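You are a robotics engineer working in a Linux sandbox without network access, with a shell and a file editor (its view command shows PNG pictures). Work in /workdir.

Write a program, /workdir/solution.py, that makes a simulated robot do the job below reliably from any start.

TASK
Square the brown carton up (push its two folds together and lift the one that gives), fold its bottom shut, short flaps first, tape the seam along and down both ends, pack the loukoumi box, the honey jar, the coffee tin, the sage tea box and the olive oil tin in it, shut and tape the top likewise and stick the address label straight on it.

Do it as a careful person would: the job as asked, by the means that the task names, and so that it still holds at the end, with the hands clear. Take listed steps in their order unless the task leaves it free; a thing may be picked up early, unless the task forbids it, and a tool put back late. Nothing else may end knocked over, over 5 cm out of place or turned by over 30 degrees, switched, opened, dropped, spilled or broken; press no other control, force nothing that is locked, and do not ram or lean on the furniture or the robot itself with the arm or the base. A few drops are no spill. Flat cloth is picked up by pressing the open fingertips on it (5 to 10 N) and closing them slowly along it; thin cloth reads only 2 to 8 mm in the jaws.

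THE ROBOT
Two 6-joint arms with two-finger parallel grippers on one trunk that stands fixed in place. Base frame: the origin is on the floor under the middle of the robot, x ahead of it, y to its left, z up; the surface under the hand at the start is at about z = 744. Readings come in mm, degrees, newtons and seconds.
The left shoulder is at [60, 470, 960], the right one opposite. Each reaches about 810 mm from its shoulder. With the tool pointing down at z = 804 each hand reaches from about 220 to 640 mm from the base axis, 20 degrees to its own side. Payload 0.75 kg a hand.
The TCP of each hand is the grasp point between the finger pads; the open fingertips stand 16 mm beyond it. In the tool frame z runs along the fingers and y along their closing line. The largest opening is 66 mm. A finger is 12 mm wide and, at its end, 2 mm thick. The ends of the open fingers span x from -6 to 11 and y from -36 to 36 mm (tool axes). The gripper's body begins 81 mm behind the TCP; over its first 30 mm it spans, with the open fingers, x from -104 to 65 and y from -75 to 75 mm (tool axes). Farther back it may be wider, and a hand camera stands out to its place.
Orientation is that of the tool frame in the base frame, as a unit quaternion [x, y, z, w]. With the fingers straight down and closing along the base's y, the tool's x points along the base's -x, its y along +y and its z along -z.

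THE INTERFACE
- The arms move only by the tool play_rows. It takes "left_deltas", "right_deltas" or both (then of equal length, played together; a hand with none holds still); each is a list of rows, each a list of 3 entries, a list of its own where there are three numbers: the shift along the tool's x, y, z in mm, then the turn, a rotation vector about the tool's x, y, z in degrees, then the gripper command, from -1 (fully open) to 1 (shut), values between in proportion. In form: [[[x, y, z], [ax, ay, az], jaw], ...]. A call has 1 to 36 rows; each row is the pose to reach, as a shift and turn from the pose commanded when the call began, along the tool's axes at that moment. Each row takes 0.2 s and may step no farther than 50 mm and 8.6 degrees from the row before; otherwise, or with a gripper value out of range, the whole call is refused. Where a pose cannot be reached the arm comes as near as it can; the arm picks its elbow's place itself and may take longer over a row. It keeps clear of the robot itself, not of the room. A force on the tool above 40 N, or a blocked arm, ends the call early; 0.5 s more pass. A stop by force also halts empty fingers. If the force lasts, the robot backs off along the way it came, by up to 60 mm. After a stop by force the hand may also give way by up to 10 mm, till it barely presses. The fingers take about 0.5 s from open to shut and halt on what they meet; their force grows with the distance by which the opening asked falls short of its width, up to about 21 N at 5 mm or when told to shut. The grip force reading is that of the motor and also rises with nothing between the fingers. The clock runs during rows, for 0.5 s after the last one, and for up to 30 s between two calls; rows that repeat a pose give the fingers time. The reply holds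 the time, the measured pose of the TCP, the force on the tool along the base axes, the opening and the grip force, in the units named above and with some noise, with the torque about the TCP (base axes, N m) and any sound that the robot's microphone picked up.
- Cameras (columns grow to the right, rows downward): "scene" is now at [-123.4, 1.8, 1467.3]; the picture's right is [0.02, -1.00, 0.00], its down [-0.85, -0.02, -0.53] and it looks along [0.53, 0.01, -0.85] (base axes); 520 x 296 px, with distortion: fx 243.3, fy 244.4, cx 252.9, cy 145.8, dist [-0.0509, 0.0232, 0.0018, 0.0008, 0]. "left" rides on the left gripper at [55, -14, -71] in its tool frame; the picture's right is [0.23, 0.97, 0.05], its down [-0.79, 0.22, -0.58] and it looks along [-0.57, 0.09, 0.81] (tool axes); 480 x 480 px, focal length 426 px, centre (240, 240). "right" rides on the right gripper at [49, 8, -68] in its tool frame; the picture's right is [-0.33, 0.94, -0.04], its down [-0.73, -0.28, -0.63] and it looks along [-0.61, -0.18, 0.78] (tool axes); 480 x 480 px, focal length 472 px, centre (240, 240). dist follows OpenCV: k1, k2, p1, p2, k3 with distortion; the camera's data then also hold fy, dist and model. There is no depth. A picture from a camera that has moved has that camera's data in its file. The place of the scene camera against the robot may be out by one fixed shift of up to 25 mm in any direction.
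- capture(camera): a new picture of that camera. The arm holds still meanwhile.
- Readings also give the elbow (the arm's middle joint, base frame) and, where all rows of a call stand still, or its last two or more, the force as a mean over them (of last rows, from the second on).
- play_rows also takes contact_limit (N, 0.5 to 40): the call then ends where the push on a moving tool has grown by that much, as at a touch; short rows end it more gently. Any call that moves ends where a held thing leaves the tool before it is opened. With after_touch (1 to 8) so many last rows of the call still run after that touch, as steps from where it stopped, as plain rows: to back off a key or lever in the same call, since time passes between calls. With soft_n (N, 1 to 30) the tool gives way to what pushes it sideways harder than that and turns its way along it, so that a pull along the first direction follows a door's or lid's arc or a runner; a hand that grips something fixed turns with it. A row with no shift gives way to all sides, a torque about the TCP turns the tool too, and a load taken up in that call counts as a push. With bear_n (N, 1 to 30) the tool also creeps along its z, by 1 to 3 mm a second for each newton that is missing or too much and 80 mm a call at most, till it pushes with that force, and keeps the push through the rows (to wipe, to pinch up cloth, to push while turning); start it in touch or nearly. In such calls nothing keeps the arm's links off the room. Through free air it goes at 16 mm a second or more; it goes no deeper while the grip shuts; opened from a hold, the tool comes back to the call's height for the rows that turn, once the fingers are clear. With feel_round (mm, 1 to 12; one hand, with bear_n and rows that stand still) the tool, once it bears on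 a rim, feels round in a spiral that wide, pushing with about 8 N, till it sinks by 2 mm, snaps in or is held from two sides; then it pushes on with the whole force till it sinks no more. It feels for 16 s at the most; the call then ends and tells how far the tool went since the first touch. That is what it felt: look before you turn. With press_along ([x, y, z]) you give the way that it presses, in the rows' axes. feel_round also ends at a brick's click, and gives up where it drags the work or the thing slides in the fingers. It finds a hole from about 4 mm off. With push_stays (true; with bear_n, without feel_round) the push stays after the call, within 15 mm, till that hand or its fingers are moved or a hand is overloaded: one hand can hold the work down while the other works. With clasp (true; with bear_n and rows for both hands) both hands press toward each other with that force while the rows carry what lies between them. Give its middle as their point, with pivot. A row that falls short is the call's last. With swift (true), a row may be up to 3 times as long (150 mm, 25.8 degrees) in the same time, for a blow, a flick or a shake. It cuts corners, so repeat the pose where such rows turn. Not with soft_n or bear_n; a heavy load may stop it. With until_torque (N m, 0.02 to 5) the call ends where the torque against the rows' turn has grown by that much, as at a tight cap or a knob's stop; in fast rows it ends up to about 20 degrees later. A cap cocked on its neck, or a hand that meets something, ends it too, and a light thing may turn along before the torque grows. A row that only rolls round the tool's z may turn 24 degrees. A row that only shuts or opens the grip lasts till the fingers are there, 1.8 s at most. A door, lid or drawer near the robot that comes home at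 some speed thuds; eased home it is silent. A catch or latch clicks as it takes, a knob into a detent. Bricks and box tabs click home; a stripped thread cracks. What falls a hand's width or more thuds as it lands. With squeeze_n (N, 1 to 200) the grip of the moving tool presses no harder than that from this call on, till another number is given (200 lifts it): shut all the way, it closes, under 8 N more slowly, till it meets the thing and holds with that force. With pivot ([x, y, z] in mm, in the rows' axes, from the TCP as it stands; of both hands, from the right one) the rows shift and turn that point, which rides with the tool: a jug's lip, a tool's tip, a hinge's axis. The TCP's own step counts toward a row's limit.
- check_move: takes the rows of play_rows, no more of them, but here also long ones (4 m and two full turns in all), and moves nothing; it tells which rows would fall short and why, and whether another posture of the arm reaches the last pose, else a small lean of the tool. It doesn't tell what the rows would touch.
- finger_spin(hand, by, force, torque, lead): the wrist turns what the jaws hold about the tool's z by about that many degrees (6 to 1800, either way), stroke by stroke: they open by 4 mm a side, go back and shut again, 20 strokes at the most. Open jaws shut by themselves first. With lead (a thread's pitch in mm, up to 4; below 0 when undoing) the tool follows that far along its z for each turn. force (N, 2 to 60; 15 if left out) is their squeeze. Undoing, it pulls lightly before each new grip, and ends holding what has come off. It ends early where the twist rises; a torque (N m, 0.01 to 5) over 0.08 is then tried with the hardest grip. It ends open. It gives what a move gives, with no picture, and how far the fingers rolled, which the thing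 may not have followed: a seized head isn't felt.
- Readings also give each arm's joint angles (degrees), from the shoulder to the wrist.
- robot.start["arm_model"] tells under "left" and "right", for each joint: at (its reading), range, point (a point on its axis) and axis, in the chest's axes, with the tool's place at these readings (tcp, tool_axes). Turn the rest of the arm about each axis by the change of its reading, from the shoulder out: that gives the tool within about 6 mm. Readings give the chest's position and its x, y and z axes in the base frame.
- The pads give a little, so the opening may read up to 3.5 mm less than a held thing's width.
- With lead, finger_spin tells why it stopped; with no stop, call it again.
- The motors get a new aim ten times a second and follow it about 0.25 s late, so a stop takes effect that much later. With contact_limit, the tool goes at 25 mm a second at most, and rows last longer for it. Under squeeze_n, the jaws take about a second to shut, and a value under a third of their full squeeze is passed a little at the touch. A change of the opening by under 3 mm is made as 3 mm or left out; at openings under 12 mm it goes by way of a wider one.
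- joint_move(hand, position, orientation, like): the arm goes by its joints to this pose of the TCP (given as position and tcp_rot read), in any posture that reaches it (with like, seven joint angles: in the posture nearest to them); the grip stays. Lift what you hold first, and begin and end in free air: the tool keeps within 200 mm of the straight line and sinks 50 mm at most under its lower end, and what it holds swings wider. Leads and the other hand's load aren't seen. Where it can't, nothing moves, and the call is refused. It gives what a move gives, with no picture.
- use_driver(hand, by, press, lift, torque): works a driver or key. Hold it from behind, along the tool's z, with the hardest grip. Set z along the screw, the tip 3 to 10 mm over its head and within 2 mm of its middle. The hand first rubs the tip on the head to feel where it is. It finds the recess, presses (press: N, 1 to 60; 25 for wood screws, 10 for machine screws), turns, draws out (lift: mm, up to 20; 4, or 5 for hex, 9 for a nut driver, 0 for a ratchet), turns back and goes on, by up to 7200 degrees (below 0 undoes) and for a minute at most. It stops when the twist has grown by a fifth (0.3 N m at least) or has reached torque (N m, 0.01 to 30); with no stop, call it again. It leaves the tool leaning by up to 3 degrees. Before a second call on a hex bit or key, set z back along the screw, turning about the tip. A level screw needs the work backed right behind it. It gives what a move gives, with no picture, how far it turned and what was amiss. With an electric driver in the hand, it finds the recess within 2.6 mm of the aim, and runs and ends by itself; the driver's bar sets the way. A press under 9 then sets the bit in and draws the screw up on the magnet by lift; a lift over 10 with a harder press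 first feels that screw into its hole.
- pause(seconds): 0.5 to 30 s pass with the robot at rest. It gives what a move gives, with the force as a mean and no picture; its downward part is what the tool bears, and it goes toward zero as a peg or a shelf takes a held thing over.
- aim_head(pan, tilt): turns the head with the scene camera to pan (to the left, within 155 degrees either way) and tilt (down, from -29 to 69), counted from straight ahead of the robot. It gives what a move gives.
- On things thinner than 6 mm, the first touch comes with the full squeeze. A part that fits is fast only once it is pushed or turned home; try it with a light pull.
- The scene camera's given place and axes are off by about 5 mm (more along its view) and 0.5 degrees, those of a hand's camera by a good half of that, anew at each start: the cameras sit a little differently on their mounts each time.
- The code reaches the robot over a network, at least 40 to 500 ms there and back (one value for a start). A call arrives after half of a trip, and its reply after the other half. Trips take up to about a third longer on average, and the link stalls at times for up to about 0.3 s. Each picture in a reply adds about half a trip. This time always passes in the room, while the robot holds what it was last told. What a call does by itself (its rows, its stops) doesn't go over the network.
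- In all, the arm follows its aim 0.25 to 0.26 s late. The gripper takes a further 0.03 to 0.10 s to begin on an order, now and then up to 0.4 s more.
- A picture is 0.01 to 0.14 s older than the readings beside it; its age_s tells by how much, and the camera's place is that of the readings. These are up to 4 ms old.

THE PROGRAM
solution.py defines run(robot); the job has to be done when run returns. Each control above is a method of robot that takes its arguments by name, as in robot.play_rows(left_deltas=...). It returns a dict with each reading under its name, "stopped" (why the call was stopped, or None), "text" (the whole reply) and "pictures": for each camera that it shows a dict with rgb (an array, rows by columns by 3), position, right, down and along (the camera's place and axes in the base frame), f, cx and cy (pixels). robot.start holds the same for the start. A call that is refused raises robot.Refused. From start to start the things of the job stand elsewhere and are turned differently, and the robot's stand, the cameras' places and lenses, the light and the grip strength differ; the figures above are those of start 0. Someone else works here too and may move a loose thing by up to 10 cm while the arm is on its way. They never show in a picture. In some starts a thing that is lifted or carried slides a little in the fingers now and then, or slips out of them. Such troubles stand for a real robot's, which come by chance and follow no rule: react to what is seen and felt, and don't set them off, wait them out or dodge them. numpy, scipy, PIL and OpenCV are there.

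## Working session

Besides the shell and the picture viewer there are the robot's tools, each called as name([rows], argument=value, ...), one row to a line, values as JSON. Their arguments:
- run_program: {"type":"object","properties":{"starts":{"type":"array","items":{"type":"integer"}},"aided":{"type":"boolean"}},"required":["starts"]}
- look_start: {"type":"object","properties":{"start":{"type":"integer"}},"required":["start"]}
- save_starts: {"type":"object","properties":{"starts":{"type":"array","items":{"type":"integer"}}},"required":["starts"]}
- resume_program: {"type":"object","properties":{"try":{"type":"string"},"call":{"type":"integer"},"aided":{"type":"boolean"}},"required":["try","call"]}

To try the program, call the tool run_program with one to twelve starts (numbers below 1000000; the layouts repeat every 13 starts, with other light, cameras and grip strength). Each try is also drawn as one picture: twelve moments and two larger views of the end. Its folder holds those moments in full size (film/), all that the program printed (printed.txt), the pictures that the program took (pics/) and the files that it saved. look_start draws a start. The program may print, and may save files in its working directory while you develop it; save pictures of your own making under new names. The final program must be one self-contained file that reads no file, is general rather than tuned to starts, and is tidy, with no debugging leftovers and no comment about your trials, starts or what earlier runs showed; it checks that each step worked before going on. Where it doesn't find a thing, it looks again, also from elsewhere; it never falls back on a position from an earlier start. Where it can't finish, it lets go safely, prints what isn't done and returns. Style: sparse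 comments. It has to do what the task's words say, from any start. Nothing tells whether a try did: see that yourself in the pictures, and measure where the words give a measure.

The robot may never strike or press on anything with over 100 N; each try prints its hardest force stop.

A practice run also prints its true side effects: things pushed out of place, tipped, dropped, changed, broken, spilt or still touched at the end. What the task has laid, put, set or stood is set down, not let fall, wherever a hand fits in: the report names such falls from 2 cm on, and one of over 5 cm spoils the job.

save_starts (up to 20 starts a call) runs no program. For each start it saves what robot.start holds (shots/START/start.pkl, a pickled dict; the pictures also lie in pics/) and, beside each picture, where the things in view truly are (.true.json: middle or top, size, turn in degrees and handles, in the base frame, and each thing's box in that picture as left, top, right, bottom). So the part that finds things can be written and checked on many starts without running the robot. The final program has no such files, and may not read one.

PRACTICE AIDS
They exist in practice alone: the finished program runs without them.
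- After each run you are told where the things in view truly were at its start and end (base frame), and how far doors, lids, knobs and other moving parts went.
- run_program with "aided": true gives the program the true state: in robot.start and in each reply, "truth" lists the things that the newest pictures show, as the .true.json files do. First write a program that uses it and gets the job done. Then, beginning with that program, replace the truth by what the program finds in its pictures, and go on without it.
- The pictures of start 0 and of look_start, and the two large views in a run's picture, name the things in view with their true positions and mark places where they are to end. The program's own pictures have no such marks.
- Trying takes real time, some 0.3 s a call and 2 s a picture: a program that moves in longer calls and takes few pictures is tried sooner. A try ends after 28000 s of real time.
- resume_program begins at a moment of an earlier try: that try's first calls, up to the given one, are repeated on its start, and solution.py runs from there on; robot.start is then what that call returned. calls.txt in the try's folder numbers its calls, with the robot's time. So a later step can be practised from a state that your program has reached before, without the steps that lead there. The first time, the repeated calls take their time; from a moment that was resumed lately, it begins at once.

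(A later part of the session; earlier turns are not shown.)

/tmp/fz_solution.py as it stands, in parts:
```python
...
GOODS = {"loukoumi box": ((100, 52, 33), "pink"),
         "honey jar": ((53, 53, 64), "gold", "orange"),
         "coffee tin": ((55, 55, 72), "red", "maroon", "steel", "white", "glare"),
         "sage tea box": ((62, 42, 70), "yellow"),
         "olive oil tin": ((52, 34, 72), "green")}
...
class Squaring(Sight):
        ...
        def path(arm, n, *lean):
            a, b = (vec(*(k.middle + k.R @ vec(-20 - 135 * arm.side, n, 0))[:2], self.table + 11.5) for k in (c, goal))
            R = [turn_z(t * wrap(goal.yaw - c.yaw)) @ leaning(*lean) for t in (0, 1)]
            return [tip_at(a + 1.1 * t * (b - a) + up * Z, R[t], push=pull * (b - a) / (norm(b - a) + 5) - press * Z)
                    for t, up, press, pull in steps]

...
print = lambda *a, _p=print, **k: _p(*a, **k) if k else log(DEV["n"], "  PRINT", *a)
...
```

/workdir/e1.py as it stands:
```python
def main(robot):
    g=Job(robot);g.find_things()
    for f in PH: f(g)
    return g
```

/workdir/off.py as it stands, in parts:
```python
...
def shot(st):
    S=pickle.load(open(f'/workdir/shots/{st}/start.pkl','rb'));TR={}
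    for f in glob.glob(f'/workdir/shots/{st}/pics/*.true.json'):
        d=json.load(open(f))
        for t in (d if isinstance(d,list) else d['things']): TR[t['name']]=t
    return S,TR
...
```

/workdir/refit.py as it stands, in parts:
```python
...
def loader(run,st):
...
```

View /workdir/v/a.png

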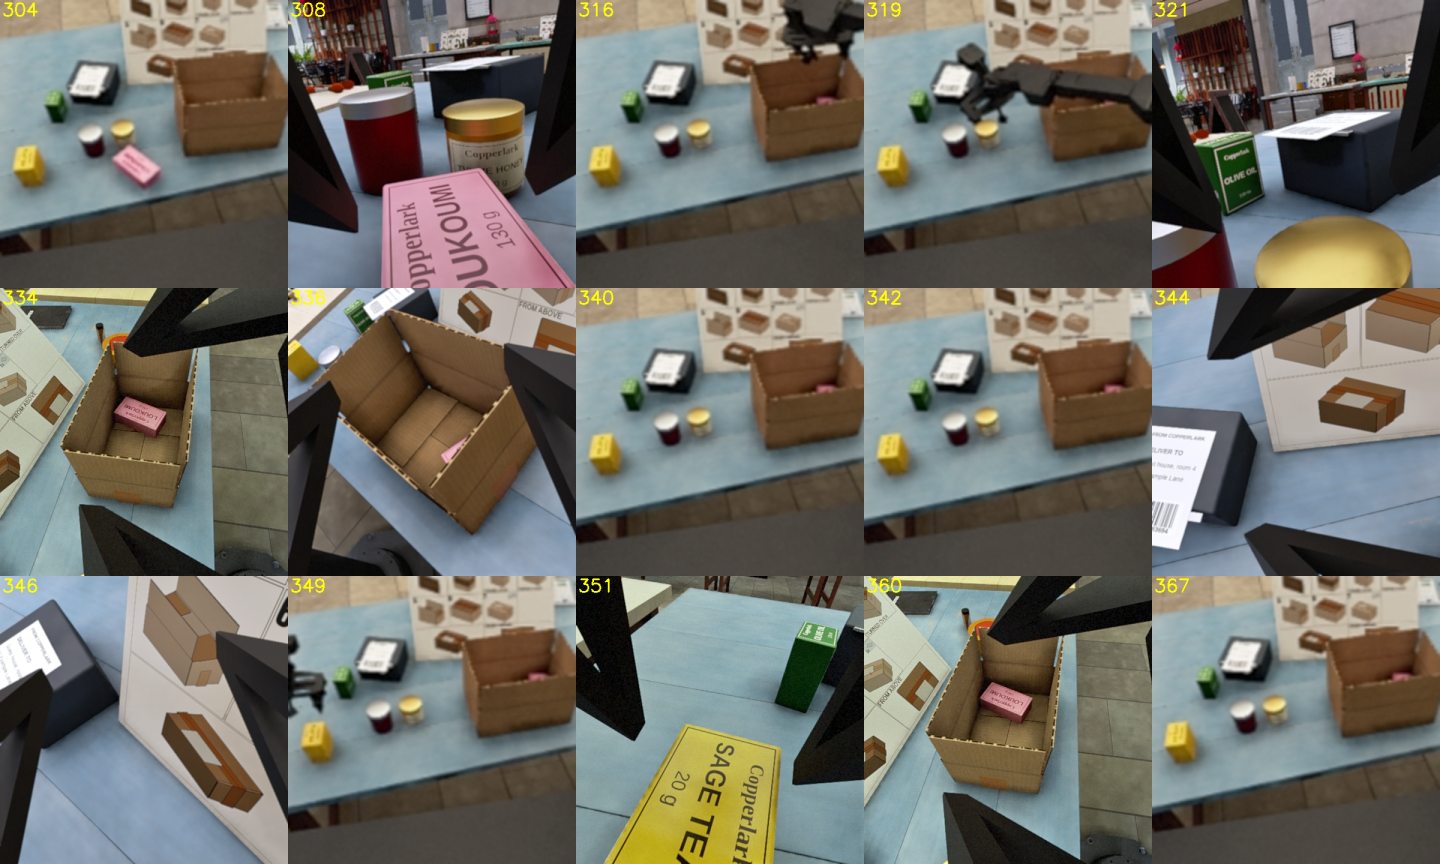

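```bash
cd /workdir && cat src/fit.py
```

```text
# ---------------------------------------------------------------- fitting shapes to pictures

# Log red/green, log blue/green and log brightness, counted from a usual table's: means, then spreads.
PAINTS = {"table": (0, 0, -.1, .045, .05, .3), "brown": (.38, -.55, 0, .075, .14, .5),
          "orange": (.62, -.95, .1, .09, .26, .5), "red": (1.1, -.15, -.2, .24, .2, .6),
          "pink": (.5, -.03, .3, .12, .075, .5), "gold": (.23, -.55, .4, .06, .2, .3),
          "yellow": (.27, -1.3, .3, .08, .2, .5), "green": (-.3, -.5, -.6, .15, .2, .6),
          "white": (.11, -.11, .55, .045, .06, .2), "glare": (.03, -.1, .68, .05, .09, .1),
          "maroon": (.65, -.05, -.9, .16, .11, .3), "steel": (.13, -.11, .2, .035, .075, .22)}


def tones(rgb):
    r, g, b = np.moveaxis(np.log(cv2.GaussianBlur(rgb.astype(np.float32), (0, 0), 0.6) + 25), 2, 0)
    return np.dstack([r - g, b - g, np.maximum(np.maximum(r, g), b)])


def table_tint(views, places):
    """The table's tones, and by how much they are unusual beside those of white things."""
    every = [tones(v.rgb) * v.free[..., None] for v in views]
    seen = np.vstack([pick(t, v.project(places)) for t, v in zip(every, views)])
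    seen = seen[seen[:, 2] > 4.3]
    cool = seen[:, 1] - seen[:, 0]
    table = np.median(seen[cool > np.percentile(cool, 80) - 0.12], 0)
    seen = np.vstack([t[v.rgb.max(2) < 250] for t, v in zip(every, views)])
    pale = seen[(np.abs(seen[:, :2] - (0.03, -0.06)) < 0.15).all(1)] - table
    white = pale[(pale[:, 2] > 0.1) & (pale[:, 0] - pale[:, 1] > 0.12)]
    unusual = vec(0.15, -0.18, 0) - np.median(white, 0) if len(white) > 500 else np.zeros(3)
    return table, np.float32(unusual * (0.7, 0.6, 0))


def balance(view, table, unusual):
    view.tones, view.table = tones(view.rgb) - table + unusual, unusual


def painted(view, paints):
    """For each pixel, how likely it has one of these paints."""
    def unlike(paint):
        mean, spread = np.float32(PAINTS[paint]).reshape(2, 3)
        off = view.tones - mean - (paint == "table") * view.table
        lost = cut * np.maximum(np.minimum(-off[..., 0], 0.35 - off[..., 2]), 0)
        return (((off + lost[..., None] * np.float32([1, 0, 1])) / spread) ** 2).sum(2)

    if paints not in view.maps:
        cut = view.rgb[..., 0] > 249    # over-exposed red is truly brighter
        rival = 10 if "table" in paints else np.minimum(unlike("table"), 10)
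        view.maps[paints] = 0.5 + 0.5 * np.tanh((rival - np.min([unlike(p) for p in paints], 0)) / 4)
        view.maps[paints][(view.rgb.min(2) > 249) & ("glare" in paints)] = 1
    return view.maps[paints]


def pick(image, pixels):
    """The image's values at an array of pixels; zero outside."""
    flat = np.clip(pixels, -9, 9999).reshape(-1, 1, 2).astype(np.float32)
    parts = [cv2.remap(image.astype(np.float32, copy=False), flat[k:k + 30000], None, cv2.INTER_LINEAR)
             for k in range(0, len(flat), 30000)]
    return np.concatenate(parts).reshape(*pixels.shape[:-1], *image.shape[2:])


def corners(p, R, size, sides=4):
    """The corners of a box or, with more sides, of a cylinder."""
    a = (np.arange(2 * sides) + 0.5) * 360 / sides
    ring = np.column_stack([cosd(a), sind(a)]) * (2 ** 0.5 if sides == 4 else 1.01)
    return p + (np.column_stack([ring, np.repeat([-1, 1], sides)]) * np.asarray(size) / 2) @ R.T


class Model:
    """shape(x) gives the corners of convex parts; x is expected within spread of its first value."""

    covered = False    # whether the last part is unpainted and in front of the others

    def __init__(self, shape, x, spread, *paints):
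        self.shape, self.paints, self.spread = shape, paints, vec(*spread)
        self.x, self.mean = vec(*x), vec(*x)
        self.hits = self.tries = 0

    @property
    def match(self):
        return self.hits / (self.tries + 3)

    def points(self, x):
        return np.vstack(self.shape(x))


def outline(view, parts, covered=False):
    """Places on the outline, as weights of the corners, and their outward normals."""
    mask, first, spans, pixels = np.zeros(view.free.shape, np.uint8), 0, [], view.project(np.vstack(parts))
    for part in parts:
        u = pixels[first:first + len(part)]
        if ((part - view.p) @ view.R[:, 2]).min() > 25:
            cover = covered and part is parts[-1]
            hull = cv2.convexHull(u.astype(np.float32), clockwise=cover, returnPoints=False)[:, 0]
            cv2.fillConvexPoly(mask, u[hull].round().astype(np.int32), 1 - cover)
            ends = np.r_[0, np.cumsum(np.linalg.norm(u[np.roll(hull, -1)] - u[hull], axis=1))]
            at = np.interp(np.arange(1, ends[-1], 6 if view.hand else 1.5), ends, np.arange(len(ends)))
            k = at.astype(int)
            spans += zip(first + hull[k], first + np.roll(hull, -1)[k], at - k)
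        first += len(part)
    if not spans:
        return np.zeros((0, first)), np.zeros((0, 2))
    i, j, t = map(np.array, zip(*spans))
    way = pixels[j] - pixels[i]
    at, normal = pixels[i] + t[:, None] * way, way[:, ::-1] * [1, -1] / np.linalg.norm(way, axis=1, keepdims=True)
    outside, inside = pick(mask, at + 2 * normal), pick(mask, at - 2 * normal)
    ok = (outside < 0.2) & (inside >= 0.8 * covered) & (pick(view.free, at) > 0.99)
    every = np.eye(first)
    return every[i[ok]] * (1 - t[ok, None]) + every[j[ok]] * t[ok, None], normal[ok]


def edges(view, model, reach):
    """Where the paint ends, within reach (mm) of the outline: corner weights, normals, pixels, places tried."""
    parts = model.shape(model.x)
    weights, normal = outline(view, parts, model.covered)
    if not len(normal):
        return weights, normal, normal, 0
    points = np.vstack(parts)
    at = weights @ view.project(points)
    n = int(np.clip(reach * view.focal[0] / norm(points.mean(0) - view.p), 2, 60)) + 4
    steps, rows = np.arange(-n, n + 1.0), np.arange(len(at))
    line = at[:, None] + steps[:, None] * normal[:, None]
    paint, free = pick(painted(view, model.paints), line), pick(view.free, line)
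    drop = cv2.filter2D(paint, -1, np.float32([[1, 1, 1, 0, -1, -1, -1]]) / 3) * cv2.erode(free, np.ones((1, 7)))
    run = np.cumsum((paint - 0.35) * free, 1)
    beyond = (np.maximum.accumulate(run[:, ::-1], 1)[:, ::-1] - run) / n
    best = 4 + (drop * (1 - 0.4 * (steps / n) ** 2) - 2 * beyond)[:, 4:-4].argmax(1)
    near = pick(view.rgb, line[rows[:, None], best[:, None] + np.arange(-4, 5)])
    slope = np.maximum(np.einsum("nkc,nc->nk", near[:, :-2] - near[:, 2:], near[:, 1] - near[:, -2]), 0)
    peak = 1 + slope[:, 1:-1].argmax(1)
    a, b, c = (slope[rows, peak + k] for k in (-1, 0, 1))
    offset = steps[best] + peak - 3 + np.clip((c - a) / np.maximum(4 * b - 2 * a - 2 * c, 1), -1, 1)
    ok = (drop - beyond)[rows, best] > 0.42
    return weights[ok], normal[ok], (at + offset[:, None] * normal)[ok], len(at)


def fit(models, views, reaches=(14, 10, 7, 5, 3, 3), cameras=None):
    """Fits the models' outlines; cameras, if given, is refined along with them."""
    sizes = np.cumsum([0] + [len(m.x) for m in models])
    own = sizes[-1]
    for reach in reaches:
        H = np.diag(np.r_[np.concatenate([m.spread ** -2 for m in models]), np.zeros(len(cameras.x) if cameras else 0)])
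        g = np.r_[np.concatenate([(m.x - m.mean) / m.spread ** 2 for m in models]), np.zeros(len(H) - own)]
        if cameras:
            H[own:, own:], g[own:] = cameras.sure, cameras.sure @ (cameras.x - cameras.mean)
        nudged = [cameras.nudged(v) if cameras else ([], []) for v in views]
        for m, first in zip(models, sizes):
            points = m.points(m.x)
            moved = np.array([m.points(m.x + 0.01 * e) for e in np.eye(len(m.x))])
            m.hits = m.tries = 0
            for v, (columns, others) in zip(views, nudged):
                weights, normal, seen, tries = edges(v, m, reach)
                u = v.project(points)
                r = ((weights @ u - seen) * normal).sum(1)
                rates = np.array([*v.project(moved.reshape(-1, 3)).reshape(len(m.x), -1, 2),
                                  *[o.project(points) for o in others]]) - u
                J = 100 * ((weights @ rates) * normal).sum(2)
                zoom = v.focal[0] / np.linalg.norm(weights @ points - v.p, axis=1)
                trust = (0.5 if v.hand else 2) / (1 if cameras else 1 + zoom ** 3)
                w = trust / (1 + (r / (0.5 + 0.25 * reach * zoom)) ** 2)
                k = np.r_[first:first + len(m.x), own + np.array(columns, int)]
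                H[np.ix_(k, k)] += (J * w) @ J.T
                g[k] += (J * w) @ r
                m.hits, m.tries = m.hits + (np.abs(r) < 0.7 + 1.5 * zoom).sum(), m.tries + tries
        step = -np.linalg.solve(H, g)
        for m, first in zip(models, sizes):
            m.x = m.x + step[first:first + len(m.x)]
        if cameras:
            cameras.x = cameras.x + step[own:]
            cameras.place(views)


def likely_places(model, views, xs, ys, turns):
    """Values of x, which begins with place and yaw, at which the model has more of its paint than around."""
    shifts, shares = grid(xs, ys), []
    for turn in turns:
        parts = model.shape(model.x + turn * (np.arange(len(model.x)) == 2))
        inner = np.vstack([p.mean(0) + k * (p[::1 + len(p) // 9] - p.mean(0)) for p in parts
                           for k in ((0.7,) if np.ptp(p, axis=0).max() < 350 else (0.3, 0.6, 0.8, 0.93))])
        places = (np.column_stack([shifts, np.zeros(len(shifts))])[:, None] + inner).reshape(-1, 3)
        yes, count = 0, 0.5 * len(inner)
        for v in views:
            u = v.project(places).reshape(len(shifts), -1, 2)
            yes = yes + pick(v.free * painted(v, model.paints), u).sum(1) * (1 if v.hand else 2)
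            count = count + pick(0.3 + 0.7 * v.free, u).sum(1) * (1 if v.hand else 2)
        shares.append(yes / count)
    share = np.max(shares, 0).reshape(len(xs), -1).astype(np.float32)
    span = int(1.5 * np.ptp(inner[:, :2], axis=0).max() / (xs[1] - xs[0])) | 1
    merit = (share - 0.7 * cv2.morphologyEx(share, cv2.MORPH_OPEN, np.ones((span, span)))).ravel()
    while merit.max() > 0.05:
        k = merit.argmax()
        merit[np.linalg.norm(shifts - shifts[k], axis=1) < 35] = 0
        yield model.x + np.r_[shifts[k], turns[np.argmax(shares, 0)[k]], np.zeros(len(model.x) - 3)]


def find(model, views, xs, ys, turns=(0,), spins=(0,), reaches=(26, 20, 14, 10, 7, 5, 3)):
    """Fits the model at the likeliest places, in each of the spins, till its outline is there."""
    best = copy(model)
    for _, x in zip(range(8), likely_places(model, views, xs, ys, turns)):
        for spin in spins:
            m = copy(model)
            m.x = m.mean = x + spin * (np.arange(len(x)) == 2)
            fit([m], views, reaches)
            best = max(best, m, key=lambda k: k.match - 0.002 * norm((k.x - k.mean) / k.spread) ** 2)
        if best.match > 0.55:
            break
    return best


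def without(views, parts):
    """The views with these convex parts blanked out."""
    views = [copy(v) for v in views]
    for v in views:
        mask = np.zeros(v.free.shape, np.uint8)
        for part in parts:
            if ((part - v.p) @ v.R[:, 2]).min() > 10:
                cv2.fillConvexPoly(mask, cv2.convexHull(v.project(part).round().astype(np.int32)), 1)
        v.free = v.free & (cv2.dilate(mask, np.ones((3, 3))) == 0)
    return views


def filled(view, model):
    """The share of the model's shape that has its paint."""
    inside = view.free & ~without([view], model.shape(model.x))[0].free
    return painted(view, model.paints)[inside].sum() / (inside.sum() + 1)


class Cameras:
    """Both arms' trims, then the scene camera's shift and turn."""

    def __init__(self, trims, covariance):
        self.x = self.mean = np.r_[trims.ravel(), np.zeros(6)]
        self.sure = np.diag(np.r_[np.tile(SPREAD, 2), [15.0] * 3, [0.5] * 3] ** -2)
        self.sure[:-6, :-6] = 0.7 * self.sure[:-6, :-6] + 0.3 * np.linalg.inv(covariance)

    def columns(self, hand):
        n = len(SPREAD)
        return np.arange(*{"left": (0, n), "right": (n, 2 * n), None: (2 * n, 2 * n + 6)}[hand])

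    def place(self, views):
        for v in views:
            v.place(self.x[self.columns(v.hand)])

    def nudged(self, view):
        k = self.columns(view.hand)
        return k, [copy(view).place(self.x[k] + 0.01 * e) for e in np.eye(len(k))]


# Usual size and paints.
GOODS = {"loukoumi box": ((100, 52, 33), "pink"),
         "honey jar": ((53, 53, 64), "gold", "orange"),
         "coffee tin": ((55, 55, 72), "red", "maroon", "steel", "white", "glare"),
         "sage tea box": ((62, 42, 70), "yellow"),
         "olive oil tin": ((52, 34, 72), "green")}
GUN, LABEL = "red tape gun", "address label"
THINGS = (GUN, LABEL, *GOODS)
# In the gun's own axes: toward the nose, toward the roll's side and up, from the table under its middle.
HANDLE, ROLLER, NOSE = vec(-92, -16.5, 29), vec(138, -52, 29), vec(151, -52, 0)
GUN_PLATE = vec(*[(*at, z) for at in ((-37, -35), (-37, 22), (62, 20), (147, -47), (142, -60)) for z in (0, 4)])
GUN_TAPE = vec(*[(*at, z) for at in ((80, -5), (147, -57)) for z in (5, 53)])
GUN_BLOCKS = [((35, 5), (112, 120, 58)), ((115, -40), (80, 55, 58)), ((-88, -16.5), (134, 26, 34))]
GUN_BALLS = [(138, -52, 15, 14), (138, -52, 43, 14), (35, 8.5, 29, 56), (95, -30, 29, 30), (-40, -16.5, 29, 18)]
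GUN_RESTS = {0: 0, 180: 4, -90: 21, 90: 7.5}    # by how much its nose points up when it lies rolled so far
USUAL_HANG = (-5, 2, 4, 0)
FRINGE = 1.7    # by which things are larger than their paint


def gun_parts(p, R):
    return [corners(p + R @ vec(35, 8.5, 29), R, (108, 108, 48), 24),
            corners(p + R @ vec(-90, -16.5, 29), R, (125, 20, 27))]


def gun_axes(gun):
    return turn_z(gun.yaw) @ turn_y(-GUN_RESTS[gun.toppled]) @ rot(X, gun.toppled)


def hanging(across, along, swing, droop=0):
    """The gun's origin and axes in those of the tool that holds it."""
    R = expm(vec(droop, swing, 0)) @ np.column_stack([Z, Y, -X])
    return vec(across, 0, along) - R @ HANDLE, R


def thing_model(thing, slack=0.001):
    """Also has thing(x); slack is the share by which the size may differ. Only jars vary in their proportions."""
    def moved(x):
        size = x[[3, 3 if thing.round else 4, 5]] * (1 + x[6] / 100)
        if thing.name not in GOODS:
            return thing.at((*x[:2], thing.p[2] + x[5] - thing.size[2]), x[2])
        return Thing(thing.name, (*x[:2], thing.p[2] + (size - thing.size)[2] / 2), 0 if thing.round else x[2], size,
                     thing.toppled)

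    def shape(x):
        t = moved(x)
        if t.name == GUN:
            R = gun_axes(t)
            p = t.p - 29 * R[:, 2]
            return gun_parts(p, R) + [p + part @ R.T for part in (GUN_PLATE, GUN_TAPE) if t.toppled]
        if t.toppled and t.name in CYLINDERS:
            return [corners(t.p, turn_z(t.yaw) @ turn_y(90), t.size[::-1] - FRINGE, 20)]
        return [corners(t.p, turn_z(t.yaw), t.size - FRINGE * (t.name in GOODS), 20 if t.round else 4)]

    spread = slack * np.r_[[6 if thing.name in GOODS and "jar" not in thing.name else 60] * 3, 100]
    paints = {GUN: ("orange", "red"), LABEL: ("white", "glare")}.get(thing.name) or GOODS[thing.name][1:]
    if thing.name == GUN and thing.toppled:
        paints += ("white", "glare")
    model = Model(shape, [*thing.p[:2], thing.yaw, *thing.size, 0], [30, 30, 30, *spread], *paints)
    model.thing = moved
    return model


def leaflet_model(table):
    def shape(x):
        R = turn_z(x[2]) @ turn_y(29)
        return [corners(vec(*x[:2], table) + 151 * R[:, 2], R, (2, 420, 302))]

    return Model(shape, [0, 0, 0], [40, 40, 20], "white")


def box_parts(boxes):
    return [corners(b.p, b.R, 2 * b.half) for b in boxes]


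def carton_parts(c):
    return box_parts(c.boxes())


def carton_model(c, opening, flaps=(0.1,) * 4, height=0.02):
    """Also has carton(x); opening and flaps are how far these may differ from c."""
    def carton(x):
        k = c.but({(wall, HEAD): x[5 + wall] for wall in range(4)}, x[4])
        return k.moved(k.middle + x[[0, 1, 3]], turn_z(x[2]))

    model = Model(lambda x: carton_parts(carton(x)), [0, 0, 0, 0, c.opening, *c.head],
                  [30, 30, 15, height, opening, *flaps], "brown")
    model.carton = carton
    return model
```

```bash
cd /workdir && cat off.py | head -80; cat > t6.py <<'E'
from refit import *
import off
g,V,ld=loader(151,257)
TR=shot(257)[1];o=np.mean([g.things[k].p-TR[k]['centre'] for k in GOODS],0);print(o,g.table)
for k in GOODS: print(k,g.things[k].p-o,g.things[k].size,TR[k]['centre'],TR[k]['size'])
F=sorted(glob.glob('runs/151_start257/pics/*.png'),key=lambda f:int(os.path.basename(f).split('_')[0]))[3:]
C=[int(l.split()[0]) for l in open('runs/151_start257/calls.txt') if l.split()[-1]=='capture'];P={c:int(os.path.basename(f).split('_')[0]) for c,f in zip(C,F)}
vs={n:ld(P[n]) for n in (316,317,321,334,336,340,341,342,344,346)}
for k in ('tour','call','park','jump'): del vars(g)[k]
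d={k:v for k,v in vars(g).items() if k not in('robot','sights')};d['sights']=[]
pickle.dump((d,vs,o),open('t6.pkl','wb'))
E
./mk e1.py; python3 t6.py; tail -40 runs/151_start257/*.txt | head -0; ls runs/151_start257
```

```text
import pickle,sys,os,glob
from sheet import rundir
from mont import mont
for f in ('kin','calib','motion','plan','carton','fit','sight','square','turn','pack','shut','tape','label','job'): exec(open(f'/workdir/src/{f}.py').read())
np.set_printoptions(precision=1,suppress=True,linewidth=190)
def views(run):
    out={}
    for d in pickle.load(open(rundir(run)+'/views.pkl','rb')):
        v=View.__new__(View);v.__dict__.update(d);out[v.n]=v
    return out
def ortho(v,o,e1,e2,r1,r2,s=3,grid=20):
    A,B=np.meshgrid(np.arange(r1[0],r1[1],1/s),np.arange(r2[1],r2[0],-1/s))
    u=v.project(o+A.reshape(-1,1)*e1+B.reshape(-1,1)*e2).astype(np.float32).reshape(*A.shape,2)
    im=cv2.remap(v.rgb[:,:,::-1],u,None,cv2.INTER_CUBIC);im=(255*(im/255.)**.7).astype(np.uint8);g=im.copy()
    for k in range(-1000,1000,grid):
        x=int((k-r1[0])*s);y=int((r2[1]-k)*s)
        cv2.line(g,(x,0),(x,9999),(0,255,0),1);cv2.line(g,(0,y),(9999,y),(0,255,0),1)
    im=cv2.addWeighted(im,.75,g,.25,0)
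    for k in range(-1000,1000,grid):
        cv2.putText(im,str(k),(int((k-r1[0])*s),10),0,.35,(0,255,255));cv2.putText(im,str(k),(0,int((r2[1]-k)*s)),0,.35,(0,255,255))
    return im
import json
def shot(st):
    S=pickle.load(open(f'/workdir/shots/{st}/start.pkl','rb'));TR={}
    for f in glob.glob(f'/workdir/shots/{st}/pics/*.true.json'):
        d=json.load(open(f))
        for t in (d if isinstance(d,list) else d['things']): TR[t['name']]=t
    return S,TR
def cal(s):
    d=pickle.load(open(f'/workdir/cal/{s}.pkl','rb'));V=[]
    for k in d['V']:
        v=View.__new__(View);v.__dict__.update(k);v.told=(v.p,v.R);v.maps={};V.append(v)
    d['V']=V;return d
def crop(v,m,size=240,reach=4,paint=False,pad=1.25):
    P=m.points(m.x);W,n=outline(v,m.shape(m.x),m.covered)
    if len(n)<8: return None
    u=W@v.project(P);c=(u.min(0)+u.max(0))/2;w=np.ptp(u,axis=0).max()*pad+10;k=size/w
    A=np.array([[k,0,size/2-k*c[0]],[0,k,size/2-k*c[1]]])
    src=(255*(v.rgb[:,:,::-1]/255.)**.75).astype(np.uint8) if not paint else np.dstack([(painted(v,m.paints)*255).astype(np.uint8)]*3)
    src=src.copy();src[~v.free]=src[~v.free]//2+np.uint8([60,0,60])
    im=cv2.warpAffine(src,A,(size,size),flags=cv2.INTER_CUBIC)
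    for p in u: cv2.circle(im,tuple((p*k+A[:,2]).round().astype(int)),1,(0,255,0),-1)
    for p in edges(v,m,reach)[2]: cv2.circle(im,tuple((p*k+A[:,2]).round().astype(int)),0,(0,0,255),-1)
    cv2.putText(im,str(getattr(v,'n',''))+(v.hand or 's')[0],(2,12),0,.45,(0,255,255));return im
class NoRobot:
    class Refused(Exception): pass
    def __init__(s,st): s.start=shot(st)[0]
def stock(s,cls=None):
    d=cal(s);V=d['V'];g=(cls or Sight)(NoRobot(s));g.table=744.;g.cameras=Cameras(d['trims'],d['cov']);return (g,V,d['TR'],*g.take_stock(V))
def job(s):
    g=Job.__new__(Job);vars(g).update(pickle.load(open(f'/workdir/cal/g{s}.pkl','rb')));return g
WHY=[]
def why(g=None):
    """explain failures of choose"""
    old=Planner.choose
    def new(s,arm,options,boxes=(),width=None,*a,**k):
        try: return old(s,arm,options,boxes,width,*a,**k)
        except Trouble as e:
            if not options: raise
            p,R=np.array([[w.p for w in o] for o in options]),np.array([[w.R for w in o] for o in options]);q=postures(arm.name,p-arm.trim[6:9],R);q=q.reshape(-1,*q.shape[2:])
            m=margin(q-arm.trim[:6]).min(-1);ok=(m>2.5)&(np.abs(q[...,4]).min(-1)>8)&(np.abs(np.diff(q,axis=1)).max((1,2),initial=0)<75)
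            if not ok.any(): qq=q[m.argmax()];mm=np.minimum(qq-LIMITS[:,0],LIMITS[:,1]-qq);WHY.append((arm.name[0],'lim',round(m.max()),*map(int,np.unravel_index(mm.argmin(),mm.shape))));raise
            best=None
            for qq in q[ok][:60]:
                worst=[]
                for i,x in enumerate(qq):
                    c,r,l=arm_balls(arm,x,arm.width if width is None else width)
                    bs=boxes[i] if len(boxes) and isinstance(boxes[0],list) else boxes
                    for n,b in [('platform',PLATFORM)]+[(n,b) for n,v in s.room.items() for b in v]+list(enumerate(bs)):
                        d=np.where(l>b.touch,distance(c,[b])-r,999);worst.append((round(d.min()),i,str(n),int(d.argmin())))
                    d=np.where(l>30,c[:,2]-r-s.table,999);worst.append((round(d.min()),i,'table',int(d.argmin())))
                best=max(best or min(worst),min(worst))
            WHY.append((arm.name[0],best[2][:4],best[0],best[1],best[3]));raise
    Planner.choose=new
DEV={}
_d=open('/workdir/src/dev.py').read()
exec(_d[_d.index('def ff('):_d.index('_call, _look')]+_d[_d.index('NAMES ='):_d.index('_fit = fit')])

def tr(f):
    WHY.clear()
[-1.7  0.4  2.5] 744.6729779722372
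loukoumi box [347.1 159.9 760.9] [107.6  56.4  36.1] [347.0, 160.0, 761.0] [107.0, 55.0, 36.0]
honey jar [489.4  50.1 773.2] [53.  53.  60.7] [489.0, 50.0, 773.0] [54.0, 54.0, 60.0]
coffee tin [473.6 127.2 779.9] [56.  56.  74.1] [473.0, 127.0, 780.0] [57.0, 57.0, 74.0]
sage tea box [417.5 273.6 780.3] [66.6 45.1 74.9] [418.0, 274.0, 780.0] [66.0, 45.0, 75.0]
olive oil tin [610.4 225.2 779.8] [53.6 35.2 73.9] [611.0, 225.0, 780.0] [54.0, 35.0, 74.0]
calls.txt
film
film.png
pics
printed.txt
solution.pytail: option used in invalid context -- 4
```

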